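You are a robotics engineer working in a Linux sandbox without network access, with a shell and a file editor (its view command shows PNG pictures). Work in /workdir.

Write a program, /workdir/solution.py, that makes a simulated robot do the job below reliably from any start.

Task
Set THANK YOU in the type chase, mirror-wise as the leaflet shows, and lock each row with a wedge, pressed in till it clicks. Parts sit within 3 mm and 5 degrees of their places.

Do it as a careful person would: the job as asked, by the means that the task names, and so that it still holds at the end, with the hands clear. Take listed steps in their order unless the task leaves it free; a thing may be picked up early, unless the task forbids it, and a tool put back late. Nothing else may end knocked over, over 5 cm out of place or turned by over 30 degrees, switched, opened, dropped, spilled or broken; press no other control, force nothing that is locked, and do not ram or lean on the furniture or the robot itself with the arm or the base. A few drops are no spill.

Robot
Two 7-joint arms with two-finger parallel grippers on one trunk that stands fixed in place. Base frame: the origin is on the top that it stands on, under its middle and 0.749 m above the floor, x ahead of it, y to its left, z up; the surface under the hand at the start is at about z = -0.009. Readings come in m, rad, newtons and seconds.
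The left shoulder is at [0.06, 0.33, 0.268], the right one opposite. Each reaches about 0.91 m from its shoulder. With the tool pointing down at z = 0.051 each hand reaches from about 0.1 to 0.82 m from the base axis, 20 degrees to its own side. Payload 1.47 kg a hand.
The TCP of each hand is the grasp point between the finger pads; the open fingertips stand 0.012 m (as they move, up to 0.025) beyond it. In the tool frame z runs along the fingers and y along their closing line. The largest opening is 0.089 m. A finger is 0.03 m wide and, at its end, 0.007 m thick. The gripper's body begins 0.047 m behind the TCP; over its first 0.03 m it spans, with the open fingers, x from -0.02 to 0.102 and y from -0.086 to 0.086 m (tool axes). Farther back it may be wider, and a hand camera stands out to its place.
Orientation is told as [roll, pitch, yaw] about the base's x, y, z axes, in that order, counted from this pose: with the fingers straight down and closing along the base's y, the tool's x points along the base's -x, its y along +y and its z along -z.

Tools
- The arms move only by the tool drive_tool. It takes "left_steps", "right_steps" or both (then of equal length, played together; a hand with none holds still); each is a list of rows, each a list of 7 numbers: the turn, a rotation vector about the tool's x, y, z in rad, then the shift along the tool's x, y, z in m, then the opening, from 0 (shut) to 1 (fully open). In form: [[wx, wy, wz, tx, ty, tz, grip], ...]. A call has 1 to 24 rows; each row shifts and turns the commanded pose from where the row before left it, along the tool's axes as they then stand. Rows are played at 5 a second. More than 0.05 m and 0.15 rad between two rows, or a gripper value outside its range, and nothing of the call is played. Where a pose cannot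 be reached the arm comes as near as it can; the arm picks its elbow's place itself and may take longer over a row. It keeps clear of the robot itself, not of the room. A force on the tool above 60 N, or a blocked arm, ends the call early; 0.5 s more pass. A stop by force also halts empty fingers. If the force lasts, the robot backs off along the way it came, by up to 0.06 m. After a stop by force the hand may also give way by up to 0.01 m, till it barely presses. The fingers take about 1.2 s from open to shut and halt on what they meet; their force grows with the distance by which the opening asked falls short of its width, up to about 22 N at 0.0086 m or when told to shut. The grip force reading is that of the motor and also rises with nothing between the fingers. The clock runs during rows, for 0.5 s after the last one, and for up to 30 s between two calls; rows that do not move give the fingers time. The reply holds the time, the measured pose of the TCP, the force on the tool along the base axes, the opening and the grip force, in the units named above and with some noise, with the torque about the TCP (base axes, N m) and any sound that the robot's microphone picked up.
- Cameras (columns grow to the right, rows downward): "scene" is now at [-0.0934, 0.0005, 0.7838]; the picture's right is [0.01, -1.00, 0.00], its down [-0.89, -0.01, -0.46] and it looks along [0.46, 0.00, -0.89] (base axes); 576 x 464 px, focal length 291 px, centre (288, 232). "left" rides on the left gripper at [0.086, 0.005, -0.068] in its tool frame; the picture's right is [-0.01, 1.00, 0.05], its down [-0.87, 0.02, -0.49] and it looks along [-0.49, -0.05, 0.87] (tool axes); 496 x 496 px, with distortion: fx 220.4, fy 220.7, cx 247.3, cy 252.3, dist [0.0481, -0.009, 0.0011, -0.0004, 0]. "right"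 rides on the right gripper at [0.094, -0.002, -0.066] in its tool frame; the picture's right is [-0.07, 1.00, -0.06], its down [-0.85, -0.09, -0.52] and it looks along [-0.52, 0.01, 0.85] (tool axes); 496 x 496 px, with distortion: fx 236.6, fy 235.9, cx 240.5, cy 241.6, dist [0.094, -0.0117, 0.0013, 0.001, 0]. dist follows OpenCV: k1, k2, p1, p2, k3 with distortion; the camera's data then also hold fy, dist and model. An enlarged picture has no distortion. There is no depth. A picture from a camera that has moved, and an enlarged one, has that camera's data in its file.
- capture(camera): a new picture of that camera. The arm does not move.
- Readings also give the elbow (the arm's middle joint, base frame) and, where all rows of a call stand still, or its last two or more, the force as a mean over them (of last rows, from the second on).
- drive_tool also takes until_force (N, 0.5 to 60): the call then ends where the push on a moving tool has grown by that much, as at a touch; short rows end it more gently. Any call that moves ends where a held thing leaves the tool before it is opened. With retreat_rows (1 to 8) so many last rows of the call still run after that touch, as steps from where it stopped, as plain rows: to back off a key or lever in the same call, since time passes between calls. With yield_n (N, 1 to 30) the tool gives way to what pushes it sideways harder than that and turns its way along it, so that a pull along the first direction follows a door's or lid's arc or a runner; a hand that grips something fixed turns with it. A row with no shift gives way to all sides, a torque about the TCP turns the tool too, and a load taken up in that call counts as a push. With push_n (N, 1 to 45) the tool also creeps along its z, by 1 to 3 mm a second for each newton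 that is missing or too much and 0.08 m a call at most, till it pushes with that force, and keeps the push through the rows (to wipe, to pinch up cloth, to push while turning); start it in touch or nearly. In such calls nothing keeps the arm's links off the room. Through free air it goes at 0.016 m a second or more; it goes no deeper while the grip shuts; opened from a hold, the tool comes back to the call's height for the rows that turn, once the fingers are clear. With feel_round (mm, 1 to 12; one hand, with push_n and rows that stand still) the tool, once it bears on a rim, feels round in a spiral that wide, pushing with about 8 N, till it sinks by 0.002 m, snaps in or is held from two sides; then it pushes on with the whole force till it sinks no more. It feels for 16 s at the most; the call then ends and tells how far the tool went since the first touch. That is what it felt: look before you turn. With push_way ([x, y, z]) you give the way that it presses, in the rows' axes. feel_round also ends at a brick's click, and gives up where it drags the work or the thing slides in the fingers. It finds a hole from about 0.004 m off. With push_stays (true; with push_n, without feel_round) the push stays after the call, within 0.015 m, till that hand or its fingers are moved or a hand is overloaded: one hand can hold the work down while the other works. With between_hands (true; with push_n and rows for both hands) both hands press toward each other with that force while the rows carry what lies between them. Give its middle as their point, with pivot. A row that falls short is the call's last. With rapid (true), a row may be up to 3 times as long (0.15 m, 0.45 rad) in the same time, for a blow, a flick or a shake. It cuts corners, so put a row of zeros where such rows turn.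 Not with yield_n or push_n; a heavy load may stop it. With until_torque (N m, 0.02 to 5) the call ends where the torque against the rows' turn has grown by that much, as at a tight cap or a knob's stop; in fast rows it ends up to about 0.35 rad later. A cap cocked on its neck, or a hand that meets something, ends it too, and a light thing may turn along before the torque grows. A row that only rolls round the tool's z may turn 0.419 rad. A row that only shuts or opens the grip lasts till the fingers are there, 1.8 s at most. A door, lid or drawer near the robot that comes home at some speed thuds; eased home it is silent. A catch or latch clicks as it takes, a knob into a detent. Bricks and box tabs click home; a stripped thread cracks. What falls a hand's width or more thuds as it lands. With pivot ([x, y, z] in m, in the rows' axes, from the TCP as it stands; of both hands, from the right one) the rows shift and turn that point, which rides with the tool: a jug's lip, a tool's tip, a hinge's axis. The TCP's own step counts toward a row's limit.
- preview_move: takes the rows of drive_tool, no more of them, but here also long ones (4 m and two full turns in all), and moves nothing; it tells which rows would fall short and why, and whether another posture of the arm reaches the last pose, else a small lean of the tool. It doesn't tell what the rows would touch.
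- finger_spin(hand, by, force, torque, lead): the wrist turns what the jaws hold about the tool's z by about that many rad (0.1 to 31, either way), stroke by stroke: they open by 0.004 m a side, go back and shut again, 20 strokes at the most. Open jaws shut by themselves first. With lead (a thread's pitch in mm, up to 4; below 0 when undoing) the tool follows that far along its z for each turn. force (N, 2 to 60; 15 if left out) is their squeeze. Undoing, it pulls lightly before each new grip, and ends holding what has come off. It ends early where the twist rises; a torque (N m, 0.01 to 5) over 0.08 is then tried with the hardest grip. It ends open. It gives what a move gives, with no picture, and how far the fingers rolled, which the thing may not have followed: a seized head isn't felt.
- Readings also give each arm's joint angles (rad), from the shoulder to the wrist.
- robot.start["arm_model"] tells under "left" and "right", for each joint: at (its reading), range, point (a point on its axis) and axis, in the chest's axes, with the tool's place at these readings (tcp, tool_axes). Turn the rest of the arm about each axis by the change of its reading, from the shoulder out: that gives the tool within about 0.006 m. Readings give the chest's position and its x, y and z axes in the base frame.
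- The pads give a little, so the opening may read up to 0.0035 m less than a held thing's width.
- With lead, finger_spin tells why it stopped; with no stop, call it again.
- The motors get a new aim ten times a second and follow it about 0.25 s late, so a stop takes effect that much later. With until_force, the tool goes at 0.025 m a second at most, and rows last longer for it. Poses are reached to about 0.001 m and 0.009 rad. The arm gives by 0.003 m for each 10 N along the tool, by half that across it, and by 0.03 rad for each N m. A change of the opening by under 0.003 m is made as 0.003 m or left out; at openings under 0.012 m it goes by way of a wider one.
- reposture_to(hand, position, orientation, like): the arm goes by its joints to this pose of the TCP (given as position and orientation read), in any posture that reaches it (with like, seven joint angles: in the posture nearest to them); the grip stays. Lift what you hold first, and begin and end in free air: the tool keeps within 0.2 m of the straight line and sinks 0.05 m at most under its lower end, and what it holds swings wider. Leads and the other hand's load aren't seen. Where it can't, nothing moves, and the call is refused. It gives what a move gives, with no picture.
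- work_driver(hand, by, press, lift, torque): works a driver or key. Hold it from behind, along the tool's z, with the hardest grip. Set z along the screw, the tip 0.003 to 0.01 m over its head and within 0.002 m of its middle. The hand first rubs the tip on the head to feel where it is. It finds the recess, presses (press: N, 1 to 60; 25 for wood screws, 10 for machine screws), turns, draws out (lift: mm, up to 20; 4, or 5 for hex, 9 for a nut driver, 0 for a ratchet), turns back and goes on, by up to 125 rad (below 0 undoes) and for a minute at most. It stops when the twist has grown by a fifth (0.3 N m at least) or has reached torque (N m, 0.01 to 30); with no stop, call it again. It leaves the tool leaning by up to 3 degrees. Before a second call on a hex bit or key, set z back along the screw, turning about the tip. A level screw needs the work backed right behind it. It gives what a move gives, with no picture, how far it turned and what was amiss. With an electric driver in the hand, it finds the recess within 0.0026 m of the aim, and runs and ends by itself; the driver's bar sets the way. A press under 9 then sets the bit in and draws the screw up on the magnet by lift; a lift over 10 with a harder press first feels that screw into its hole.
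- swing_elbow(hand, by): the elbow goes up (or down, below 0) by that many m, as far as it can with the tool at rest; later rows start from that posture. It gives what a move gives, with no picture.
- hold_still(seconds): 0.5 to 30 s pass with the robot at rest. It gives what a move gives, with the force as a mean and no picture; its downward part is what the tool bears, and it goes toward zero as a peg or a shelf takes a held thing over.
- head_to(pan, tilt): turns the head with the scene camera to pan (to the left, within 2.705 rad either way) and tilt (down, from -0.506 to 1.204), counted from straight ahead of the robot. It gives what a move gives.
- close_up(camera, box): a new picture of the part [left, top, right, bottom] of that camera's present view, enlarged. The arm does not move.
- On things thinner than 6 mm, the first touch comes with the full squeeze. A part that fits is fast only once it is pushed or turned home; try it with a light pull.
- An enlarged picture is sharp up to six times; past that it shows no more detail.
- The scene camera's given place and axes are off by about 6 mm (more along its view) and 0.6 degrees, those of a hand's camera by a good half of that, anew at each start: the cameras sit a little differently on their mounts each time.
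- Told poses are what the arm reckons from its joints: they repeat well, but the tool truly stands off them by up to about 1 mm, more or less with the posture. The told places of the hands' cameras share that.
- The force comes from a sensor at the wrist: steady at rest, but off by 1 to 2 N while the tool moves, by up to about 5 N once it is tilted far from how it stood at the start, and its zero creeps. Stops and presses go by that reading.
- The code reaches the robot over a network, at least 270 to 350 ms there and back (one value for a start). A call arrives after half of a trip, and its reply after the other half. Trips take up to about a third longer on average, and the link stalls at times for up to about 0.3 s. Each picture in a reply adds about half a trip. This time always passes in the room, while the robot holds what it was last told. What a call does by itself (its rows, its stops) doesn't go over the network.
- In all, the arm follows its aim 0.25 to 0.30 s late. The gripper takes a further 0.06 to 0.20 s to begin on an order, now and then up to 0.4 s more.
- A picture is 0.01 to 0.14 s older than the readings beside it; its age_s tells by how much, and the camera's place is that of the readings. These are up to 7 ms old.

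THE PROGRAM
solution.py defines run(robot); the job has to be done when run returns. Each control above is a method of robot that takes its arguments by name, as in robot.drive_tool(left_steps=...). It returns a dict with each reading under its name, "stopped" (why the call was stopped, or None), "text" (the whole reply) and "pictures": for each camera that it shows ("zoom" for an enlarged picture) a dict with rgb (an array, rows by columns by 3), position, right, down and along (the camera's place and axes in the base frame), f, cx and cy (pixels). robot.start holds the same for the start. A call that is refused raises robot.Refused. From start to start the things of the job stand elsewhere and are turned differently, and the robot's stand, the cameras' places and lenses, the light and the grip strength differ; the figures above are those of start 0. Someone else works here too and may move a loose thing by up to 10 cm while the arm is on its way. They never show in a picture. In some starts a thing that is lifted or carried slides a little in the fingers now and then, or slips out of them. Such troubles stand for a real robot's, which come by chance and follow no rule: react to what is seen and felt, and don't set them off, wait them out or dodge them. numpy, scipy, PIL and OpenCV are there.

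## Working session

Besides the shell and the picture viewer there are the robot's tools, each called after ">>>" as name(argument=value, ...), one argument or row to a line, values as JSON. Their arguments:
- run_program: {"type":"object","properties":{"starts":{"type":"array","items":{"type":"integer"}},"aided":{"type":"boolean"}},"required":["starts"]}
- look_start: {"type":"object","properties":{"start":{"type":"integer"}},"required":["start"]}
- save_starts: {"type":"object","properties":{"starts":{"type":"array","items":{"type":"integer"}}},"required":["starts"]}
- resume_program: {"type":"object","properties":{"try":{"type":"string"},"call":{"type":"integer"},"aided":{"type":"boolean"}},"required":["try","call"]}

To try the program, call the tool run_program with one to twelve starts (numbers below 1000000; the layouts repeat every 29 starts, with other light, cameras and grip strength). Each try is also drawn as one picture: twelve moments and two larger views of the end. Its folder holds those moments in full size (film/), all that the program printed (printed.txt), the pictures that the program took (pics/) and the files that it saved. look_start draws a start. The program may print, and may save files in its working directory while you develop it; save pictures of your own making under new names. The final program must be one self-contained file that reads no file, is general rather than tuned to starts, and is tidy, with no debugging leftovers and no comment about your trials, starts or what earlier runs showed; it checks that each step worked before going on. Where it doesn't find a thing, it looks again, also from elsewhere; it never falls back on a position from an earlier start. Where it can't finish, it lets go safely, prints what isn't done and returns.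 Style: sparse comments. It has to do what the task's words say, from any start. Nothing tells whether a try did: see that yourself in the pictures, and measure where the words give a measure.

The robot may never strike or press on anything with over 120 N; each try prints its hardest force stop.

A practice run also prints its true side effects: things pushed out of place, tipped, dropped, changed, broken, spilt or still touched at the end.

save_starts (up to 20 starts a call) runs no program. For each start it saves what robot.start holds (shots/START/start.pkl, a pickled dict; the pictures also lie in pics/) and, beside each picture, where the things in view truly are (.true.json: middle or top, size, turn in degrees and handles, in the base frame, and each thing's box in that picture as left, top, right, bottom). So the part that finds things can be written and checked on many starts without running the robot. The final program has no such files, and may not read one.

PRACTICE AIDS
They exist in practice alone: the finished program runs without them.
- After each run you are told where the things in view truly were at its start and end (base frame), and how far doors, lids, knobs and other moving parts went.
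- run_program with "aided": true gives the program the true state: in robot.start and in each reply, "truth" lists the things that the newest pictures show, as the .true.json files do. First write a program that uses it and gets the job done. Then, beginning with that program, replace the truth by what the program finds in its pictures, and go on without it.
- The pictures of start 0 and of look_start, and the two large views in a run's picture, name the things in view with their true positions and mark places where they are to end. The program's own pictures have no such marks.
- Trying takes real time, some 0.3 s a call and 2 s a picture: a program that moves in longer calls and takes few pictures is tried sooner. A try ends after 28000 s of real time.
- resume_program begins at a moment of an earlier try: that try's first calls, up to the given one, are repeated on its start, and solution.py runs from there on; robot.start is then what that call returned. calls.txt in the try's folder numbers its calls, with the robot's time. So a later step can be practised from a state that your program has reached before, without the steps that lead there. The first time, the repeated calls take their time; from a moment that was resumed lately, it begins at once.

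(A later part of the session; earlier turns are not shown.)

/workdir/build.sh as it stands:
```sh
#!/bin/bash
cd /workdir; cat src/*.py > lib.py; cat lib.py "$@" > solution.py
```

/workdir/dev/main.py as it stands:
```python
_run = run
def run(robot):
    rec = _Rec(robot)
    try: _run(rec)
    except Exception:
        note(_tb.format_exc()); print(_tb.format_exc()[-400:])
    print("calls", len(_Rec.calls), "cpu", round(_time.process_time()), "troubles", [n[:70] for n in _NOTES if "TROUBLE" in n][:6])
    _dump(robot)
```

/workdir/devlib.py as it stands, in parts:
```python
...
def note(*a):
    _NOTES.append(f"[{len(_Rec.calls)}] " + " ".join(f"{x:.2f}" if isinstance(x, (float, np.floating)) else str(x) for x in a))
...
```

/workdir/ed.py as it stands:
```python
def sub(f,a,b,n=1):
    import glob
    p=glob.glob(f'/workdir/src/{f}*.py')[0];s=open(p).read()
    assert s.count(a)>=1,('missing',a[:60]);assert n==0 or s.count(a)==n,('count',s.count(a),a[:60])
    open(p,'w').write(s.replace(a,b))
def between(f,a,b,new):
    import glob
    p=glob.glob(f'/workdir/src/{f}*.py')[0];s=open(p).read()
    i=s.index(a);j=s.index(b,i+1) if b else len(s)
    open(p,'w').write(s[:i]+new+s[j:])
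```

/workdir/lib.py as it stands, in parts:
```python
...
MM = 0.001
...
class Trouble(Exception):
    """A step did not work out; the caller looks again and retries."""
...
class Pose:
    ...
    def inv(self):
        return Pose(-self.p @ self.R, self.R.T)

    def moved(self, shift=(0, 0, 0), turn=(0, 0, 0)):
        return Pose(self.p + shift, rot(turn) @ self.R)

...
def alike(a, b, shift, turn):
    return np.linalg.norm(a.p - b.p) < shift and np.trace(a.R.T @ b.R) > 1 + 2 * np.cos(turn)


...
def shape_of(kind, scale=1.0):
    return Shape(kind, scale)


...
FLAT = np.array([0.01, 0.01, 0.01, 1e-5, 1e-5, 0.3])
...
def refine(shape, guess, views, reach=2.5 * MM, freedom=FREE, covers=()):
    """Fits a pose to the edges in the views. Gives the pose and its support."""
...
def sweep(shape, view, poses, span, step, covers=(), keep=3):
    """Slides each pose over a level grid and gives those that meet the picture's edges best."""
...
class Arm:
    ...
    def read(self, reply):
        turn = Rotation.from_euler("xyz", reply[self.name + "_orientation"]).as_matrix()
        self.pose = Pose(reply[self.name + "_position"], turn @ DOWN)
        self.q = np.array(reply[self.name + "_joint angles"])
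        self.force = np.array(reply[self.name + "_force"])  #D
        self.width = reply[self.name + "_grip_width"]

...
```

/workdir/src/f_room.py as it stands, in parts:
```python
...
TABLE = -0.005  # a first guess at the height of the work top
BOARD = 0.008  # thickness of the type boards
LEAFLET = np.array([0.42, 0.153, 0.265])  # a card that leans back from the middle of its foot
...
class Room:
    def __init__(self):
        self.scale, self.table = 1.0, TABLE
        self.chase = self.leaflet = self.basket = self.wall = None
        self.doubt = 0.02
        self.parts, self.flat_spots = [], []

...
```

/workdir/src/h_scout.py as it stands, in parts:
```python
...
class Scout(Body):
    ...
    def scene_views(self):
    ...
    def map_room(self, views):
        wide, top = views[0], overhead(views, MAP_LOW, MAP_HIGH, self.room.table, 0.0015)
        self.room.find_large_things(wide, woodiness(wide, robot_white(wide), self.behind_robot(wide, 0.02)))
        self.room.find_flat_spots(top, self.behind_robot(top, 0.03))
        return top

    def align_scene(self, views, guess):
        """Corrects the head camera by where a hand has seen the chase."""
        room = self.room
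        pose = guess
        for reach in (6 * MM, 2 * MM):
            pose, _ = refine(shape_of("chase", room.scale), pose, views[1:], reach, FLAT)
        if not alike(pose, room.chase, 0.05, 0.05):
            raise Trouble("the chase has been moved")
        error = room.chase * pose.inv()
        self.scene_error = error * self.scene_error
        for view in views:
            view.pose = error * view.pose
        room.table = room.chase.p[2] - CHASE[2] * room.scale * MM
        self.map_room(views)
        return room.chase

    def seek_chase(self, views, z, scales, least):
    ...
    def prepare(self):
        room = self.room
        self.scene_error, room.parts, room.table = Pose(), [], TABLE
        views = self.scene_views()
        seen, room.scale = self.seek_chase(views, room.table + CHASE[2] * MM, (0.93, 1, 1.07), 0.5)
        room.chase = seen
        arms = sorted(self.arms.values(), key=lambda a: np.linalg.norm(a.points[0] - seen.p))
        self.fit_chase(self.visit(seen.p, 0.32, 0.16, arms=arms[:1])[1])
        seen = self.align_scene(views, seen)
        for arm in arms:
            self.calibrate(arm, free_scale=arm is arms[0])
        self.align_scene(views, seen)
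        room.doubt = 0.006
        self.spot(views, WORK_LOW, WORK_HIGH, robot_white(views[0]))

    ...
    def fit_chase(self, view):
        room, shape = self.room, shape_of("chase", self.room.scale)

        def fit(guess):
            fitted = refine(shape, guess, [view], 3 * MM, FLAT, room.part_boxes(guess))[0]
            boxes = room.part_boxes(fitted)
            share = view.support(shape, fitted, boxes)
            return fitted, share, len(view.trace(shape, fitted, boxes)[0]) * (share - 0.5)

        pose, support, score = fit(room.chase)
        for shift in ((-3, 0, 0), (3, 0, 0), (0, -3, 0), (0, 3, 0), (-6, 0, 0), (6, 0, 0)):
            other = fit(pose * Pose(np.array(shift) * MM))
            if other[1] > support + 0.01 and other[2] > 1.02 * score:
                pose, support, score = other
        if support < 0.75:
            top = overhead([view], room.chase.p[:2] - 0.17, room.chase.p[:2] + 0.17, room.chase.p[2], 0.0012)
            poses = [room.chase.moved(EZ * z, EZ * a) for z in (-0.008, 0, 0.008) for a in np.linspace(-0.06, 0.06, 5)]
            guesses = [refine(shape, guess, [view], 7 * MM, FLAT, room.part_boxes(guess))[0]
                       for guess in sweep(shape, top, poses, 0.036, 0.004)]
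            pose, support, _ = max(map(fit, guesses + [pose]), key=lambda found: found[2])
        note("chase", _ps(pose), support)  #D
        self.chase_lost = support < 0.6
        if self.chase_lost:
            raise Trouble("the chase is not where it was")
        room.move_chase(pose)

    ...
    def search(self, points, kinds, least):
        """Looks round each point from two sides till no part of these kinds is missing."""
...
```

```bash
cd /workdir && cat > e1.py <<'E'
from ed import *
between('h','    def align_scene(self','        error = room.chase * pose.inv()','''    def align_scene(self, views, guess, least=0.0):
        """Corrects the head camera by where a hand has seen the chase. Gives how well the views show the chase."""
        room = self.room
        pose, support = guess, 0.0
        for reach in (6 * MM, 2 * MM):
            pose, support = refine(shape_of("chase", room.scale), pose, views[1:], reach, FLAT)
        if support < least or not alike(pose, room.chase, 0.07, 0.06):
            raise Trouble("the chase has been moved")
        note("aligned", (room.chase.p - pose.p) * 1e3, support)  #D
''')
sub('h','''        self.map_room(views)
        return room.chase
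''','''        self.map_room(views)
        return support
''')
sub('h','''        seen = self.align_scene(views, seen)
''','''        support = self.align_scene(views, seen)
        seen = room.chase
''')
sub('h','''        self.align_scene(views, seen)
        room.doubt''','''        views = self.scene_views()
        self.align_scene(views, seen, support - 0.15)
        room.doubt''')
sub('h','sweep(shape, top, poses, 0.036, 0.004)','sweep(shape, top, poses, 0.052, 0.004)')
sub('h','self.scene_error, room.parts, room.table = Pose(), [], TABLE','self.scene_error, room.parts, room.table, room.doubt = Pose(), [], TABLE, DOUBT')
sub('f','self.doubt = 0.02','self.doubt = DOUBT')
sub('f','BOARD = 0.008 ',"DOUBT = 0.02  # how far off the head camera may be before it is corrected\nBOARD = 0.008 ")
E
python3 e1.py; python3 t3.py; cat > t2.py <<'E'
import re,glob,numpy as np
np.set_printoptions(precision=2,suppress=True,linewidth=200)
he=[];S={k:[] for k in('check','held','refit','chase \[','examined')};off=[]
for f in sorted(glob.glob('runs/02[01245]*/notes.txt')):
    t=open(f).read()
    for m in re.finditer(r'hand_eye.*?\n (\[\[.*?\]\])',t,re.S):
        a=np.array(re.findall(r'-?\d+\.\d*',m.group(1)),float).reshape(-1,6);he.append(np.sort(np.abs(a).max(1))[-2:])
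    for k in S:
        if k=='examined': v=[float(re.search(r'\] (\d\.\d\d) \[',l[8:]).group(1)) for l in t.splitlines() if ' examined ' in l]
        else: v=[float(re.search(r' (\d\.\d\d)( moved.*)?$',l).group(1)) for l in t.splitlines() if re.match(r'\[\d+\] +'+k,l)]
        if v: S[k].append(np.median(v))
    m=re.search(r'chase sought \[(.*?)\].*?\] chase \[(.*?)\]',t,re.S)
    if m: off.append(np.array(m.group(1).split(),float)-np.array(m.group(2).split(),float))
he=np.array(he);print('second',np.sort(he[:,0])[-8:],'first',np.sort(he[:,1])[-8:])
for k in S: print(k,np.sort(S[k])[:6],np.median(S[k]))
print(np.std(off,0),np.abs(off).max(0),len(off))
E
python3 t2.py 2>/dev/null
```

```text
0 46
second [1.64 1.86 2.02 2.14 3.04 5.13 5.34 5.87] first [ 3.96  4.06  4.33  5.61  5.77  6.84  7.5  54.11]
check [0.82 0.82 0.83 0.84 0.84 0.84] 0.8674999999999999
held [0.82 0.83 0.83 0.83 0.83 0.84] 0.87
refit [0.83 0.84 0.85 0.85 0.86 0.86] 0.88
chase \[ [0.86 0.88 0.89 0.89 0.89 0.89] 0.91
examined [0.7  0.8  0.81 0.82 0.82 0.84] 0.89
[7.96 5.77 4.69] [15.07 16.13 12.6 ] 24
```

```bash
cd /workdir && cat > t2.py <<'E'
import re,glob,numpy as np
for f in sorted(glob.glob('runs/02[01245]*/notes.txt')):
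    t=open(f).read()
    for m in re.finditer(r'hand_eye.*?\n (\[\[.*?\]\])',t,re.S):
        a=np.array(re.findall(r'-?\d+\.\d*',m.group(1)),float).reshape(-1,6);s=np.sort(np.abs(a).max(1))
        if s[-1]>4.2: print(f[5:-10],len(a),s[-3:]); 
        if s[-2]>3 and '020' not in f: print(m.group(0))
E
python3 t2.py; ./build.sh dev/log.py dev/main.py; cat src/*.py | grep -v '#D$' > /tmp/final.py; python3 lint.py /tmp/final.py
```

```text
020_start32 5 [1.64 2.14 5.77]
020_start35 5 [3.79 5.34 5.61]
020_start35 5 [1.19 5.87 7.5 ]
020_start35 5 [1.18 5.13 6.84]
020_start35 5 [2.94 3.04 4.33]
024_start92 5 [ 1.27  2.02 54.11]
unused attrs set()
long []
```

>>> run_program(
  starts=[121,35,92,145,148,155],
  aided=true,
)

```text
start 121: the program ran to its end; ended at 818 s after 428 calls; force stops 0; side effects: none; picture: runs/026_start121/film.png
truly, at the start (base frame, m): type chase middle [0.373, -0.052, 0.002], turned -159.0 degrees; letter t block middle [0.268, -0.174, 0.007], turned 98.0 degrees; letter h block middle [0.35, -0.21, 0.013], turned 155.0 degrees; letter a block middle [0.486, -0.157, 0.006], turned 10.0 degrees; letter n block middle [0.385, 0.226, 0.013], turned 33.0 degrees; letter k block middle [0.255, 0.193, 0.013], turned 53.0 degrees; letter y block middle [0.4, 0.119, 0.013], turned 107.0 degrees; letter o block middle [0.375, -0.371, 0.013], turned -106.0 degrees; letter u block middle [0.264, 0.084, 0.013], turned 107.0 degrees; locking wedge middle [0.264, 0.267, 0.009], turned 87.0 degrees; locking wedge middle [0.285, -0.274, 0.009], turned -113.0 degrees; right type board middle [0.385, -0.287, -0.002], turned -86.0 degrees; type leaflet middle [0.592, 0.0, 0.127], turned -79.0 degrees; left type board middle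 [0.308, 0.176, -0.002], turned -84.0 degrees; yellow star t-shirt middle [0.347, 0.442, 0.03], its own corners (two of the hem, then the upper outer ends) [[0.367, 0.365, 0.0], [0.344, 0.434, 0.0], [0.434, 0.509, -0.001], [0.282, 0.373, -0.001]], the middle of its top edge [0.353, 0.529, 0.003], 20% lying open; shirt basket middle [0.356, 0.44, 0.04], turned 11.0 degrees
truly, at the end (base frame, m): type chase middle [0.373, -0.052, 0.002], turned -159.0 degrees; letter t block middle [0.319, -0.103, 0.012], turned -160.0 degrees; letter h block middle [0.344, -0.093, 0.012], turned -160.0 degrees; letter a block middle [0.372, -0.083, 0.012], turned -160.0 degrees; letter n block middle [0.401, -0.072, 0.012], turned 20.0 degrees; letter k block middle [0.43, -0.061, 0.012], turned -160.0 degrees; letter y block middle [0.332, -0.037, 0.012], turned -159.0 degrees; letter o block middle [0.36, -0.026, 0.012], turned 20.0 degrees; letter u block middle [0.384, -0.018, 0.012], turned -160.0 degrees; locking wedge middle [0.403, -0.011, 0.01], turned 20.0 degrees; locking wedge middle [0.453, -0.052, 0.01], turned -160.0 degrees; yellow star t-shirt middle [0.347, 0.442, 0.03], its own corners (two of the hem, then the upper outer ends) [[0.367, 0.365, 0.0], [0.344, 0.434, 0.0], [0.434, 0.509, -0.001], [0.282, 0.373, -0.001]], the middle of its top edge [0.353, 0.529, 0.003], 20% lying open; shirt basket middle [0.356, 0.44, 0.04], turned 11.0 degrees; right type board middle [0.385, -0.287, -0.002], turned -86.0 degrees; left type board middle [0.308, 0.176, -0.002], turned -84.0 degrees; mailer leaflet middle [0.225, 0.79, 0.147], turned -79.0 degrees
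THANK YOU is set and both rows are locked.
calls 428 cpu 38 troubles ['[171] TROUBLE the fingers met something on the way to the A', '[175] TROUBLE the A is not where it was', '[306] TROUBLE the Y is not in the fingers']

start 35: the program ran to its end; ended at 934 s after 463 calls; force stops 0; side effects: none; picture: runs/026_start35/film.png
truly, at the start (base frame, m): type chase middle [0.338, -0.058, 0.004], turned 93.0 degrees; letter t block middle [0.388, -0.348, 0.016], turned -103.0 degrees; letter h block middle [0.221, 0.229, 0.016], turned 7.0 degrees; letter a block middle [0.194, -0.168, 0.012], turned -169.0 degrees; letter n block middle [0.274, 0.242, 0.016], turned -106.0 degrees; letter k block middle [0.231, 0.134, 0.016], turned -161.0 degrees; letter y block middle [0.367, 0.142, 0.016], turned -123.0 degrees; letter o block middle [0.376, -0.307, 0.016], turned -51.0 degrees; letter u block middle [0.243, -0.321, 0.016], turned -157.0 degrees; locking wedge middle [0.269, 0.12, 0.011], turned -48.0 degrees; locking wedge middle [0.281, -0.245, 0.011], turned -32.0 degrees; type leaflet middle [0.542, 0.055, 0.129], turned -90.0 degrees; left type board middle [0.271, 0.197, 0.0], turned -87.0 degrees; right type board middle [0.287, -0.267, 0.0], turned -89.0 degrees; yellow star t-shirt middle [0.357, 0.455, 0.032], its own corners (two of the hem, then the upper outer ends) [[0.365, 0.376, 0.001], [0.354, 0.448, 0.001], [0.454, 0.507, 0.001], [0.282, 0.398, 0.001]], the middle of its top edge [0.377, 0.539, 0.005], 20% lying open; shirt basket middle [0.367, 0.452, 0.038], turned 2.0 degrees
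truly, at the end (base frame, m): type chase middle [0.338, -0.058, 0.004], turned 93.0 degrees; letter t block middle [0.305, 0.009, 0.014], turned 93.0 degrees; letter h block middle [0.307, -0.018, 0.014], turned -87.0 degrees; letter a block middle [0.309, -0.049, 0.014], turned 94.0 degrees; letter n block middle [0.31, -0.08, 0.014], turned -87.0 degrees; letter k block middle [0.313, -0.111, 0.014], turned 94.0 degrees; letter y block middle [0.364, -0.024, 0.014], turned 94.0 degrees; letter o block middle [0.366, -0.054, 0.014], turned -87.0 degrees; letter u block middle [0.368, -0.079, 0.014], turned 93.0 degrees; locking wedge middle [0.369, -0.099, 0.013], turned -87.0 degrees; locking wedge middle [0.314, -0.135, 0.013], turned 94.0 degrees; yellow star t-shirt middle [0.357, 0.455, 0.032], its own corners (two of the hem, then the upper outer ends) [[0.365, 0.376, 0.001], [0.354, 0.448, 0.001], [0.454, 0.507, 0.001], [0.282, 0.398, 0.001]], the middle of its top edge [0.377, 0.539, 0.005], 20% lying open; shirt basket middle [0.367, 0.452, 0.038], turned 2.0 degrees; right type board middle [0.287, -0.267, 0.0], turned -89.0 degrees; left type board middle [0.271, 0.197, 0.0], turned -87.0 degrees; type leaflet middle [0.542, 0.055, 0.129], turned -90.0 degrees
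THANK YOU is set and both rows are locked.
calls 463 cpu 40 troubles ['[338] TROUBLE the U is not in the fingers', '[377] TROUBLE the wedge is not in the fingers']

start 92: the program ran to its end; ended at 847 s after 429 calls; force stops 0; side effects: none; picture: runs/026_start92/film.png
truly, at the start (base frame, m): type chase middle [0.373, -0.052, 0.002], turned -159.0 degrees; letter t block middle [0.268, -0.175, 0.007], turned 97.0 degrees; letter h block middle [0.35, -0.21, 0.013], turned 155.0 degrees; letter a block middle [0.486, -0.157, 0.006], turned 10.0 degrees; letter n block middle [0.385, 0.226, 0.013], turned 33.0 degrees; letter k block middle [0.255, 0.193, 0.013], turned 53.0 degrees; letter y block middle [0.4, 0.119, 0.013], turned 107.0 degrees; letter o block middle [0.375, -0.371, 0.013], turned -106.0 degrees; letter u block middle [0.264, 0.084, 0.013], turned 107.0 degrees; locking wedge middle [0.264, 0.267, 0.009], turned 87.0 degrees; locking wedge middle [0.285, -0.274, 0.009], turned -113.0 degrees; left type board middle [0.308, 0.176, -0.002], turned -84.0 degrees; type leaflet middle [0.592, 0.0, 0.127], turned -79.0 degrees; right type board middle [0.385, -0.287, -0.002], turned -86.0 degrees; yellow star t-shirt middle [0.347, 0.442, 0.03], its own corners (two of the hem, then the upper outer ends) [[0.367, 0.365, 0.0], [0.344, 0.434, 0.0], [0.434, 0.509, -0.001], [0.282, 0.373, -0.001]], the middle of its top edge [0.353, 0.529, 0.003], 20% lying open; shirt basket middle [0.356, 0.44, 0.04], turned 11.0 degrees
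truly, at the end (base frame, m): type chase middle [0.373, -0.052, 0.002], turned -159.0 degrees; letter t block middle [0.319, -0.102, 0.012], turned -159.0 degrees; letter h block middle [0.344, -0.093, 0.012], turned -159.0 degrees; letter a block middle [0.372, -0.083, 0.012], turned -159.0 degrees; letter n block middle [0.401, -0.072, 0.012], turned 20.0 degrees; letter k block middle [0.43, -0.061, 0.012], turned -160.0 degrees; letter y block middle [0.332, -0.037, 0.012], turned -159.0 degrees; letter o block middle [0.36, -0.026, 0.012], turned 21.0 degrees; letter u block middle [0.384, -0.017, 0.012], turned -160.0 degrees; locking wedge middle [0.403, -0.011, 0.01], turned 21.0 degrees; locking wedge middle [0.453, -0.052, 0.01], turned -159.0 degrees; yellow star t-shirt middle [0.347, 0.442, 0.03], its own corners (two of the hem, then the upper outer ends) [[0.367, 0.365, 0.0], [0.344, 0.434, 0.0], [0.434, 0.509, -0.001], [0.282, 0.373, -0.001]], the middle of its top edge [0.353, 0.529, 0.003], 20% lying open; shirt basket middle [0.356, 0.44, 0.04], turned 11.0 degrees; right type board middle [0.385, -0.287, -0.002], turned -86.0 degrees; left type board middle [0.308, 0.176, -0.002], turned -84.0 degrees; mailer leaflet middle [0.225, 0.79, 0.147], turned -79.0 degrees
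THANK YOU is set and both rows are locked.
calls 429 cpu 49 troubles []

start 145: the program ran to its end; ended at 649 s after 355 calls; force stops 0; side effects: none; picture: runs/026_start145/film.png
truly, at the start (base frame, m): type chase middle [0.273, -0.077, -0.001], turned -88.0 degrees; letter t block middle [0.379, 0.259, 0.011], turned 12.0 degrees; letter h block middle [0.225, 0.165, 0.011], turned 98.0 degrees; letter a block middle [0.499, -0.34, 0.011], turned 35.0 degrees; letter n block middle [0.337, -0.304, 0.011], turned 75.0 degrees; letter k block middle [0.292, -0.247, 0.011], turned 167.0 degrees; letter y block middle [0.33, 0.253, 0.011], turned -84.0 degrees; letter o block middle [0.287, 0.066, 0.011], turned 35.0 degrees; letter u block middle [0.473, -0.293, 0.011], turned -4.0 degrees; locking wedge middle [0.292, 0.165, 0.006], turned 109.0 degrees; locking wedge middle [0.293, -0.3, 0.006], turned -173.0 degrees; type leaflet middle [0.599, 0.03, 0.124], turned -79.0 degrees; right type board middle [0.382, -0.292, -0.005], turned -72.0 degrees; left type board middle [0.31, 0.162, -0.005], turned -74.0 degrees; yellow star t-shirt middle [0.359, 0.431, 0.027], its own corners (two of the hem, then the upper outer ends) [[0.377, 0.354, -0.004], [0.356, 0.423, -0.004], [0.446, 0.497, -0.004], [0.293, 0.363, -0.004]], the middle of its top edge [0.366, 0.518, 0.0], 20% lying open; shirt basket middle [0.368, 0.43, 0.032], turned 10.0 degrees
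truly, at the end (base frame, m): type chase middle [0.273, -0.077, -0.001], turned -88.0 degrees; letter t block middle [0.304, -0.145, 0.009], turned -88.0 degrees; letter h block middle [0.304, -0.118, 0.009], turned 92.0 degrees; letter a block middle [0.302, -0.087, 0.009], turned -88.0 degrees; letter n block middle [0.301, -0.056, 0.009], turned 92.0 degrees; letter k block middle [0.299, -0.025, 0.009], turned -88.0 degrees; letter y block middle [0.245, -0.111, 0.009], turned -88.0 degrees; letter o block middle [0.244, -0.081, 0.009], turned 92.0 degrees; letter u block middle [0.243, -0.055, 0.009], turned -88.0 degrees; locking wedge middle [0.299, 0.001, 0.008], turned 92.0 degrees; locking wedge middle [0.242, -0.034, 0.008], turned -88.0 degrees; yellow star t-shirt middle [0.359, 0.431, 0.027], its own corners (two of the hem, then the upper outer ends) [[0.377, 0.354, -0.004], [0.356, 0.423, -0.004], [0.446, 0.497, -0.004], [0.293, 0.363, -0.004]], the middle of its top edge [0.366, 0.518, 0.0], 20% lying open; shirt basket middle [0.368, 0.43, 0.032], turned 10.0 degrees; right type board middle [0.382, -0.292, -0.005], turned -72.0 degrees; left type board middle [0.31, 0.162, -0.005], turned -74.0 degrees; mailer leaflet middle [0.241, 0.78, 0.144], turned -80.0 degrees
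THANK YOU is set and both rows are locked.
calls 355 cpu 21 troubles []

start 148: the program ran to its end; ended at 864 s after 441 calls; force stops 0; side effects: none; picture: runs/026_start148/film.png
truly, at the start (base frame, m): type chase middle [0.249, -0.043, 0.006], turned -11.0 degrees; letter t block middle [0.242, -0.198, 0.018], turned -103.0 degrees; letter h block middle [0.324, -0.297, 0.018], turned 40.0 degrees; letter a block middle [0.482, 0.231, 0.018], turned -20.0 degrees; letter n block middle [0.376, 0.236, 0.018], turned -26.0 degrees; letter k block middle [0.246, -0.325, 0.018], turned 127.0 degrees; letter y block middle [0.494, 0.143, 0.014], turned 162.0 degrees; letter o block middle [0.406, 0.099, 0.018], turned 1.0 degrees; letter u block middle [0.342, -0.388, 0.018], turned -135.0 degrees; locking wedge middle [0.296, 0.143, 0.014], turned -107.0 degrees; locking wedge middle [0.328, -0.213, 0.014], turned -106.0 degrees; type leaflet middle [0.562, -0.162, 0.131], turned -100.0 degrees; left type board middle [0.378, 0.199, 0.002], turned -108.0 degrees; right type board middle [0.265, -0.273, 0.002], turned -106.0 degrees
truly, at the end (base frame, m): type chase middle [0.249, -0.043, 0.006], turned -11.0 degrees; letter t block middle [0.321, -0.027, 0.016], turned -11.0 degrees; letter h block middle [0.294, -0.023, 0.016], turned 169.0 degrees; letter a block middle [0.265, -0.017, 0.016], turned -11.0 degrees; letter n block middle [0.235, -0.012, 0.016], turned -11.0 degrees; letter k block middle [0.205, -0.006, 0.016], turned -10.0 degrees; letter y block middle [0.275, -0.076, 0.016], turned -11.0 degrees; letter o block middle [0.247, -0.071, 0.016], turned -11.0 degrees; letter u block middle [0.222,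 -0.066, 0.016], turned -10.0 degrees; locking wedge middle [0.181, -0.002, 0.015], turned -10.0 degrees; locking wedge middle [0.202, -0.063, 0.015], turned -10.0 degrees; right type board middle [0.265, -0.273, 0.002], turned -106.0 degrees; yellow star t-shirt middle [0.522, 0.397, 0.034], its own corners (two of the hem, then the upper outer ends) [[0.509, 0.319, 0.004], [0.517, 0.391, 0.004], [0.629, 0.423, 0.003], [0.435, 0.361, 0.003]], the middle of its top edge [0.563, 0.474, 0.007], 21% lying open; shirt basket middle [0.531, 0.392, 0.039], turned -13.0 degrees; left type board middle [0.378, 0.199, 0.002], turned -108.0 degrees; type leaflet middle [0.562, -0.162, 0.131], turned -100.0 degrees
THANK YOU is set and both rows are locked.
calls 441 cpu 34 troubles ['[83] TROUBLE the T is not where it was']

start 155: the program ran to its end; ended at 837 s after 417 calls; force stops 0; side effects: none; picture: runs/026_start155/film.png
truly, at the start (base frame, m): type chase middle [0.232, -0.001, 0.007], turned -94.0 degrees; letter t block middle [0.178, -0.157, 0.018], turned -14.0 degrees; letter h block middle [0.33, -0.261, 0.018], turned 172.0 degrees; letter a block middle [0.211, -0.268, 0.018], turned 59.0 degrees; letter n block middle [0.423, 0.273, 0.018], turned -76.0 degrees; letter k block middle [0.391, 0.169, 0.018], turned 20.0 degrees; letter y block middle [0.165, -0.261, 0.018], turned 76.0 degrees; letter o block middle [0.281, 0.232, 0.018], turned 55.0 degrees; letter u block middle [0.272, -0.284, 0.018], turned -107.0 degrees; locking wedge middle [0.262, 0.288, 0.014], turned 145.0 degrees; locking wedge middle [0.333, 0.29, 0.014], turned 94.0 degrees; type leaflet middle [0.528, -0.011, 0.131], turned -97.0 degrees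; left type board middle [0.314, 0.222, 0.003], turned -102.0 degrees; right type board middle [0.25, -0.237, 0.003], turned -98.0 degrees; yellow star t-shirt middle [0.437, 0.451, 0.034], its own corners (two of the hem, then the upper outer ends) [[0.431, 0.372, 0.004], [0.432, 0.444, 0.004], [0.541, 0.486, 0.004], [0.353, 0.407, 0.004]], the middle of its top edge [0.471, 0.531, 0.008], 20% lying open; shirt basket middle [0.446, 0.447, 0.04], turned -8.0 degrees
truly, at the end (base frame, m): type chase middle [0.232, -0.001, 0.007], turned -94.0 degrees; letter t block middle [0.255, -0.072, 0.017], turned -94.0 degrees; letter h block middle [0.258, -0.045, 0.017], turned -94.0 degrees; letter a block middle [0.26, -0.014, 0.017], turned -94.0 degrees; letter n block middle [0.262, 0.017, 0.017], turned 86.0 degrees; letter k block middle [0.264, 0.048, 0.017], turned -94.0 degrees; letter y block middle [0.202, -0.032, 0.017], turned -94.0 degrees; letter o block middle [0.204, -0.002, 0.017], turned -94.0 degrees; letter u block middle [0.205, 0.023, 0.017], turned -94.0 degrees; locking wedge middle [0.266, 0.072, 0.015], turned 86.0 degrees; locking wedge middle [0.207, 0.044, 0.015], turned 86.0 degrees; yellow star t-shirt middle [0.437, 0.451, 0.034], its own corners (two of the hem, then the upper outer ends) [[0.431, 0.372, 0.004], [0.432, 0.444, 0.004], [0.541, 0.486, 0.004], [0.353, 0.407, 0.004]], the middle of its top edge [0.471, 0.531, 0.008], 20% lying open; shirt basket middle [0.446, 0.447, 0.04], turned -8.0 degrees; left type board middle [0.314, 0.222, 0.003], turned -102.0 degrees; right type board middle [0.25, -0.237, 0.003], turned -98.0 degrees
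THANK YOU is set and both rows are locked.
calls 417 cpu 35 troubles ['[78] TROUBLE the fingers did not close on the T', '[82] TROUBLE the T is not where it was']
```

```bash
cd /workdir; cat src/*.py | grep -v '#D$' > solution.py; python3 lint.py solution.py; grep -n "note(" solution.py | head; wc solution.py; grep -n "truth\|open(\|pickle\|imwrite\|\.save" solution.py | head; grep -c "#" solution.py; grep -n "print(" solution.py; python3 -c "import solution; print('ok')"; wc src/*
```

```text
unused attrs set()
long []
  2068  12273 101292 solution.py
23
1805:                    print(f"Giving up: {trouble}.")
2058:                print(f"While clearing the hands: {trouble}.")
2060:        print("Not done: " + ", ".join(undone) + "." if undone else "THANK YOU is set and both rows are locked.")
ok
    97    325   2690 src/a_head.py
   131    833   5908 src/b_shapes.py
   194   1293   9779 src/c_vision.py
   182   1237   9472 src/d_find.py
   274   1531  12900 src/e_arm.py
   180   1041   8040 src/f_room.py
   337   2237  18061 src/g_plan.py
   394   2389  21300 src/h_scout.py
   308   1661  15642 src/i_job.py
  2097  12547 103792 total
```

```bash
cd /workdir; grep -n "#" solution.py | head -60; grep -n '"""' solution.py | cut -c1-170 | head -150
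```

```text
28:# ---------------------------------------------------------------- geometry
100:# ---------------------------------------------------------------- the things (mm, before scaling)
108:SLOTS = ((-81.25, 80.47, 27.95), (-49.65, 48.75, -27.95))  # left end, right end, middle line
121:# Outlines with the raised face on their left.
231:# ---------------------------------------------------------------- pictures
364:# How far a fit may stray from its first guess: shifts in m, then turns in rad, along the base axes.
425:# ---------------------------------------------------------------- finding things
606:# ---------------------------------------------------------------- arms
609:FINGER = 0.016  # half the width of a finger
878:# ---------------------------------------------------------------- what is known of the room
880:TABLE = -0.005  # a first guess at the height of the work top
881:DOUBT = 0.02  # how far off the head camera may be before it is corrected
882:BOARD = 0.008  # thickness of the type boards
883:LEAFLET = np.array([0.42, 0.153, 0.265])  # a card that leans back from the middle of its foot
885:SHELF = 0.65  # the underside of the wall shelf
918:        self.sure = False  # a hand's camera has shown what it is and which way up it lies
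921:        self.seat = None  # its pose in the chase once it is set
1058:# ---------------------------------------------------------------- planning
1061:OWN_GAP = 0.014  # the robot refuses to come closer to itself
1062:EXTRA_MOVE = 3.0  # the cost of putting a part down and taking it anew
1394:# ---------------------------------------------------------------- looking about
1396:BEHIND_ARMS = [(0.19, -0.34), (0.19, 0.34)]  # where the head camera does not see the top
1774:# ---------------------------------------------------------------- the job
1:"""Sets THANK YOU mirror-wise in the type chase and locks each row with a wedge."""
21:    """A step did not work out; the caller looks again and retries."""
25:    """No hand gets to a place."""
48:    """The shortest rotation vector that takes direction a to direction b."""
155:    """Points along a thing's edges, with the faces that must be turned to a camera for each to show."""
248:    """A picture without distortion, and where it was taken from."""
283:        """Edge direction as (cos 2a, sin 2a), fading to zero where there is only grain."""
293:        """The shown edge points: in the room, in the picture, their normals there, and their lighter side."""
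303:        """Searches across each edge point for the picture's edge. Offsets are in pixels."""
324:        """How the picture of each point moves along its normal as the point moves."""
330:        """How well the picture bears a pose out: near 1 for a match, near 0 for none."""
342:    """The views of one standpoint, redrawn as if the camera looked straight down."""
372:    """Fits a pose to the edges in the views. Gives the pose and its support."""
396:    """Slides each pose over a level grid and gives those that meet the picture's edges best."""
418:    """Of fits that are borne out about equally, the one that explains more edges wins."""
459:    """Gives the chase's pose at height z, its scale and its support."""
484:    """1 where the picture has the colour of the wooden top, 0 where it is pale or gaudy, NaN where it is hidden."""
492:    """Places an outline so that its lines have the wooden top on their right and a pale thing on their left."""
525:    """Matches a dark blob to the letters under any slant. Gives (letter, pose) guesses."""
553:    """Blocks whose raised letter shows at about height z, as (support, letter, pose)."""
581:    """Places with edges in several directions, as a small thing has."""
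591:    """The best fit of a shape that lies on one of the faces near a point."""
601:    """How red and how yellow a thing is."""
613:    """How far the fingertips stand beyond the TCP: they ride on swinging links."""
648:    """One arm's kinematics, its latest readings and its camera."""
675:        """Keeps track of the commanded pose, from which rows start; the measured one scatters about it."""
688:        """Joint angles for a tool pose, with the upper arm's roll left as in the seed."""
702:        """Ways to reach a pose, the elbow-up one first, as (awkwardness, joint angles)."""
731:        """Balls round the column and upper arm, the forearm, and the wrist and hand."""
760:    """The robot's controls, in base coordinates."""
780:        """Moves in a straight line from the commanded pose. Tells whether a touch ended the move early."""
801:        """Presses along the fingers and gives way to the side, so that the work is not shoved along."""
807:        """Presses harder and harder till something clicks, then eases off by the same steps."""
820:        """Goes by the joints. Tells whether the robot took the order."""
835:        """Goes to a posture at once or, where the robot finds no such way, bit by bit."""
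938:        """Rows run from the right end of their slot; the wedge goes in at the left end."""
974:        """The parts, if the chase with those that are set stood at this pose."""
978:        """The bars of the chase round its slots."""
989:        """The heights of what a part may lie on there."""
997:        """The free parts of the frame on either side of the short slot."""
1015:        """Where a view shows the work top rather than a wall or one of the large things."""
1030:        """Clearance from each of the walls, the shelf and the large things, whose places are known only roughly."""
1088:    """The tool's pose in the part's axes, with the middle of the fingertips at tip."""
1094:    """By the ends, high enough to clear the frame, with no finger beside the neighbour."""
1101:    """Leaning so that the fingers clear both the face it lies on and the one it is to stand on."""
1110:    """Upright or leaning, over the middle or, to keep off something close by, over one end."""
1126:    """How far the part reaches in between the fingers."""
1131:    """Where something may lie that has stopped the fingers on their way down."""
1138:    """The direction in which the tool leaves a part, scaled to a unit rise."""
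1153:        """The arm's clearance from the robot itself, then from each large thing in the room."""
1183:        """What it costs to bring the open fingers round a part that lies at a pose."""
1209:        """The ways to hold a part at its place, as (arm, grasp, its pose there, reach)."""
1223:        """Each arm's best few picks, each with the face that is to be up afterwards."""
1265:        """Sets the part, or turns it up, or carries it to where that can be done, or clears a neighbour away."""
1299:        """An arm and a reach that put its camera on a point, from another side than the given eyes."""
1322:        """The clearances in a posture, as shares of what is wanted on the way."""
1334:        """A posture close by that has more room."""
1341:        """Lists of postures through which the arm may go to a reach, the simplest first."""
1364:        """Stations through which the arm gets to a reach by its joints. It may be tight only near a tight end."""
1403:    """A score that favours the guess that explains more edges, and the support. Views may be a little off."""
1414:    """As bright as the lightest part of a view, with the cast of its least yellow part."""
1421:    """The camera's error on its mount and the size of the chase that bring all sightings of it to agree."""
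1440:    """Moves the arms about and keeps what is known of the room up to date."""
1454:        """Follows a route. An arm that meets something goes back, and later routes keep off that posture."""
1479:        """Takes a hand's camera to a point and gives that arm and its view."""
1522:        """Corrects the head camera by where a hand has seen the chase. Gives how well the views show the chase."""
1538:        """The chase's pose and scale, from the head camera's views or, failing that, from the hands' cameras."""
1568:        """Looks at the chase from all round, and feels its height in between, to learn how the camera really sits."""
1634:        """Finds a part again near where it was. Tells whether it is there."""
1650:        """Pictures tell height poorly: a part that seems to lie flat on a known surface is taken to do so."""
1661:        """Brings a part and the loose ones round it up to date."""
1670:        """Adds the letters that the views of one standpoint show, and notes lumps that may be other parts."""
1708:        """Looks at a thing from three sides to tell whether it is a missing part, and which way up."""
1762:        """Looks round each point from two sides till no part of these kinds is missing."""
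1809:        """Lifts the fingers off the work and takes what is still held back to where it lay."""
1820:        """Looks for what has gone astray."""
1863:        """Picks a part up. Gives False if a last look calls for another plan."""
1895:        """Measures how the part sits in the fingers."""
1936:        """Lowers the held part into its slot, a letter a little apart from its neighbour. Tells whether it went in."""
1979:        """Presses a wedge home with the shut fingertips, keeping them off its neighbour."""
2014:        """One view tells little of height and tilt, so it only tests whether the part may be down in its place."""
2026:        """Makes sure that the parts of these places sit in them; in doubt it looks from other sides too."""
2046:        """Lowers what is still held straight down till it bears, and lets go of it."""
```

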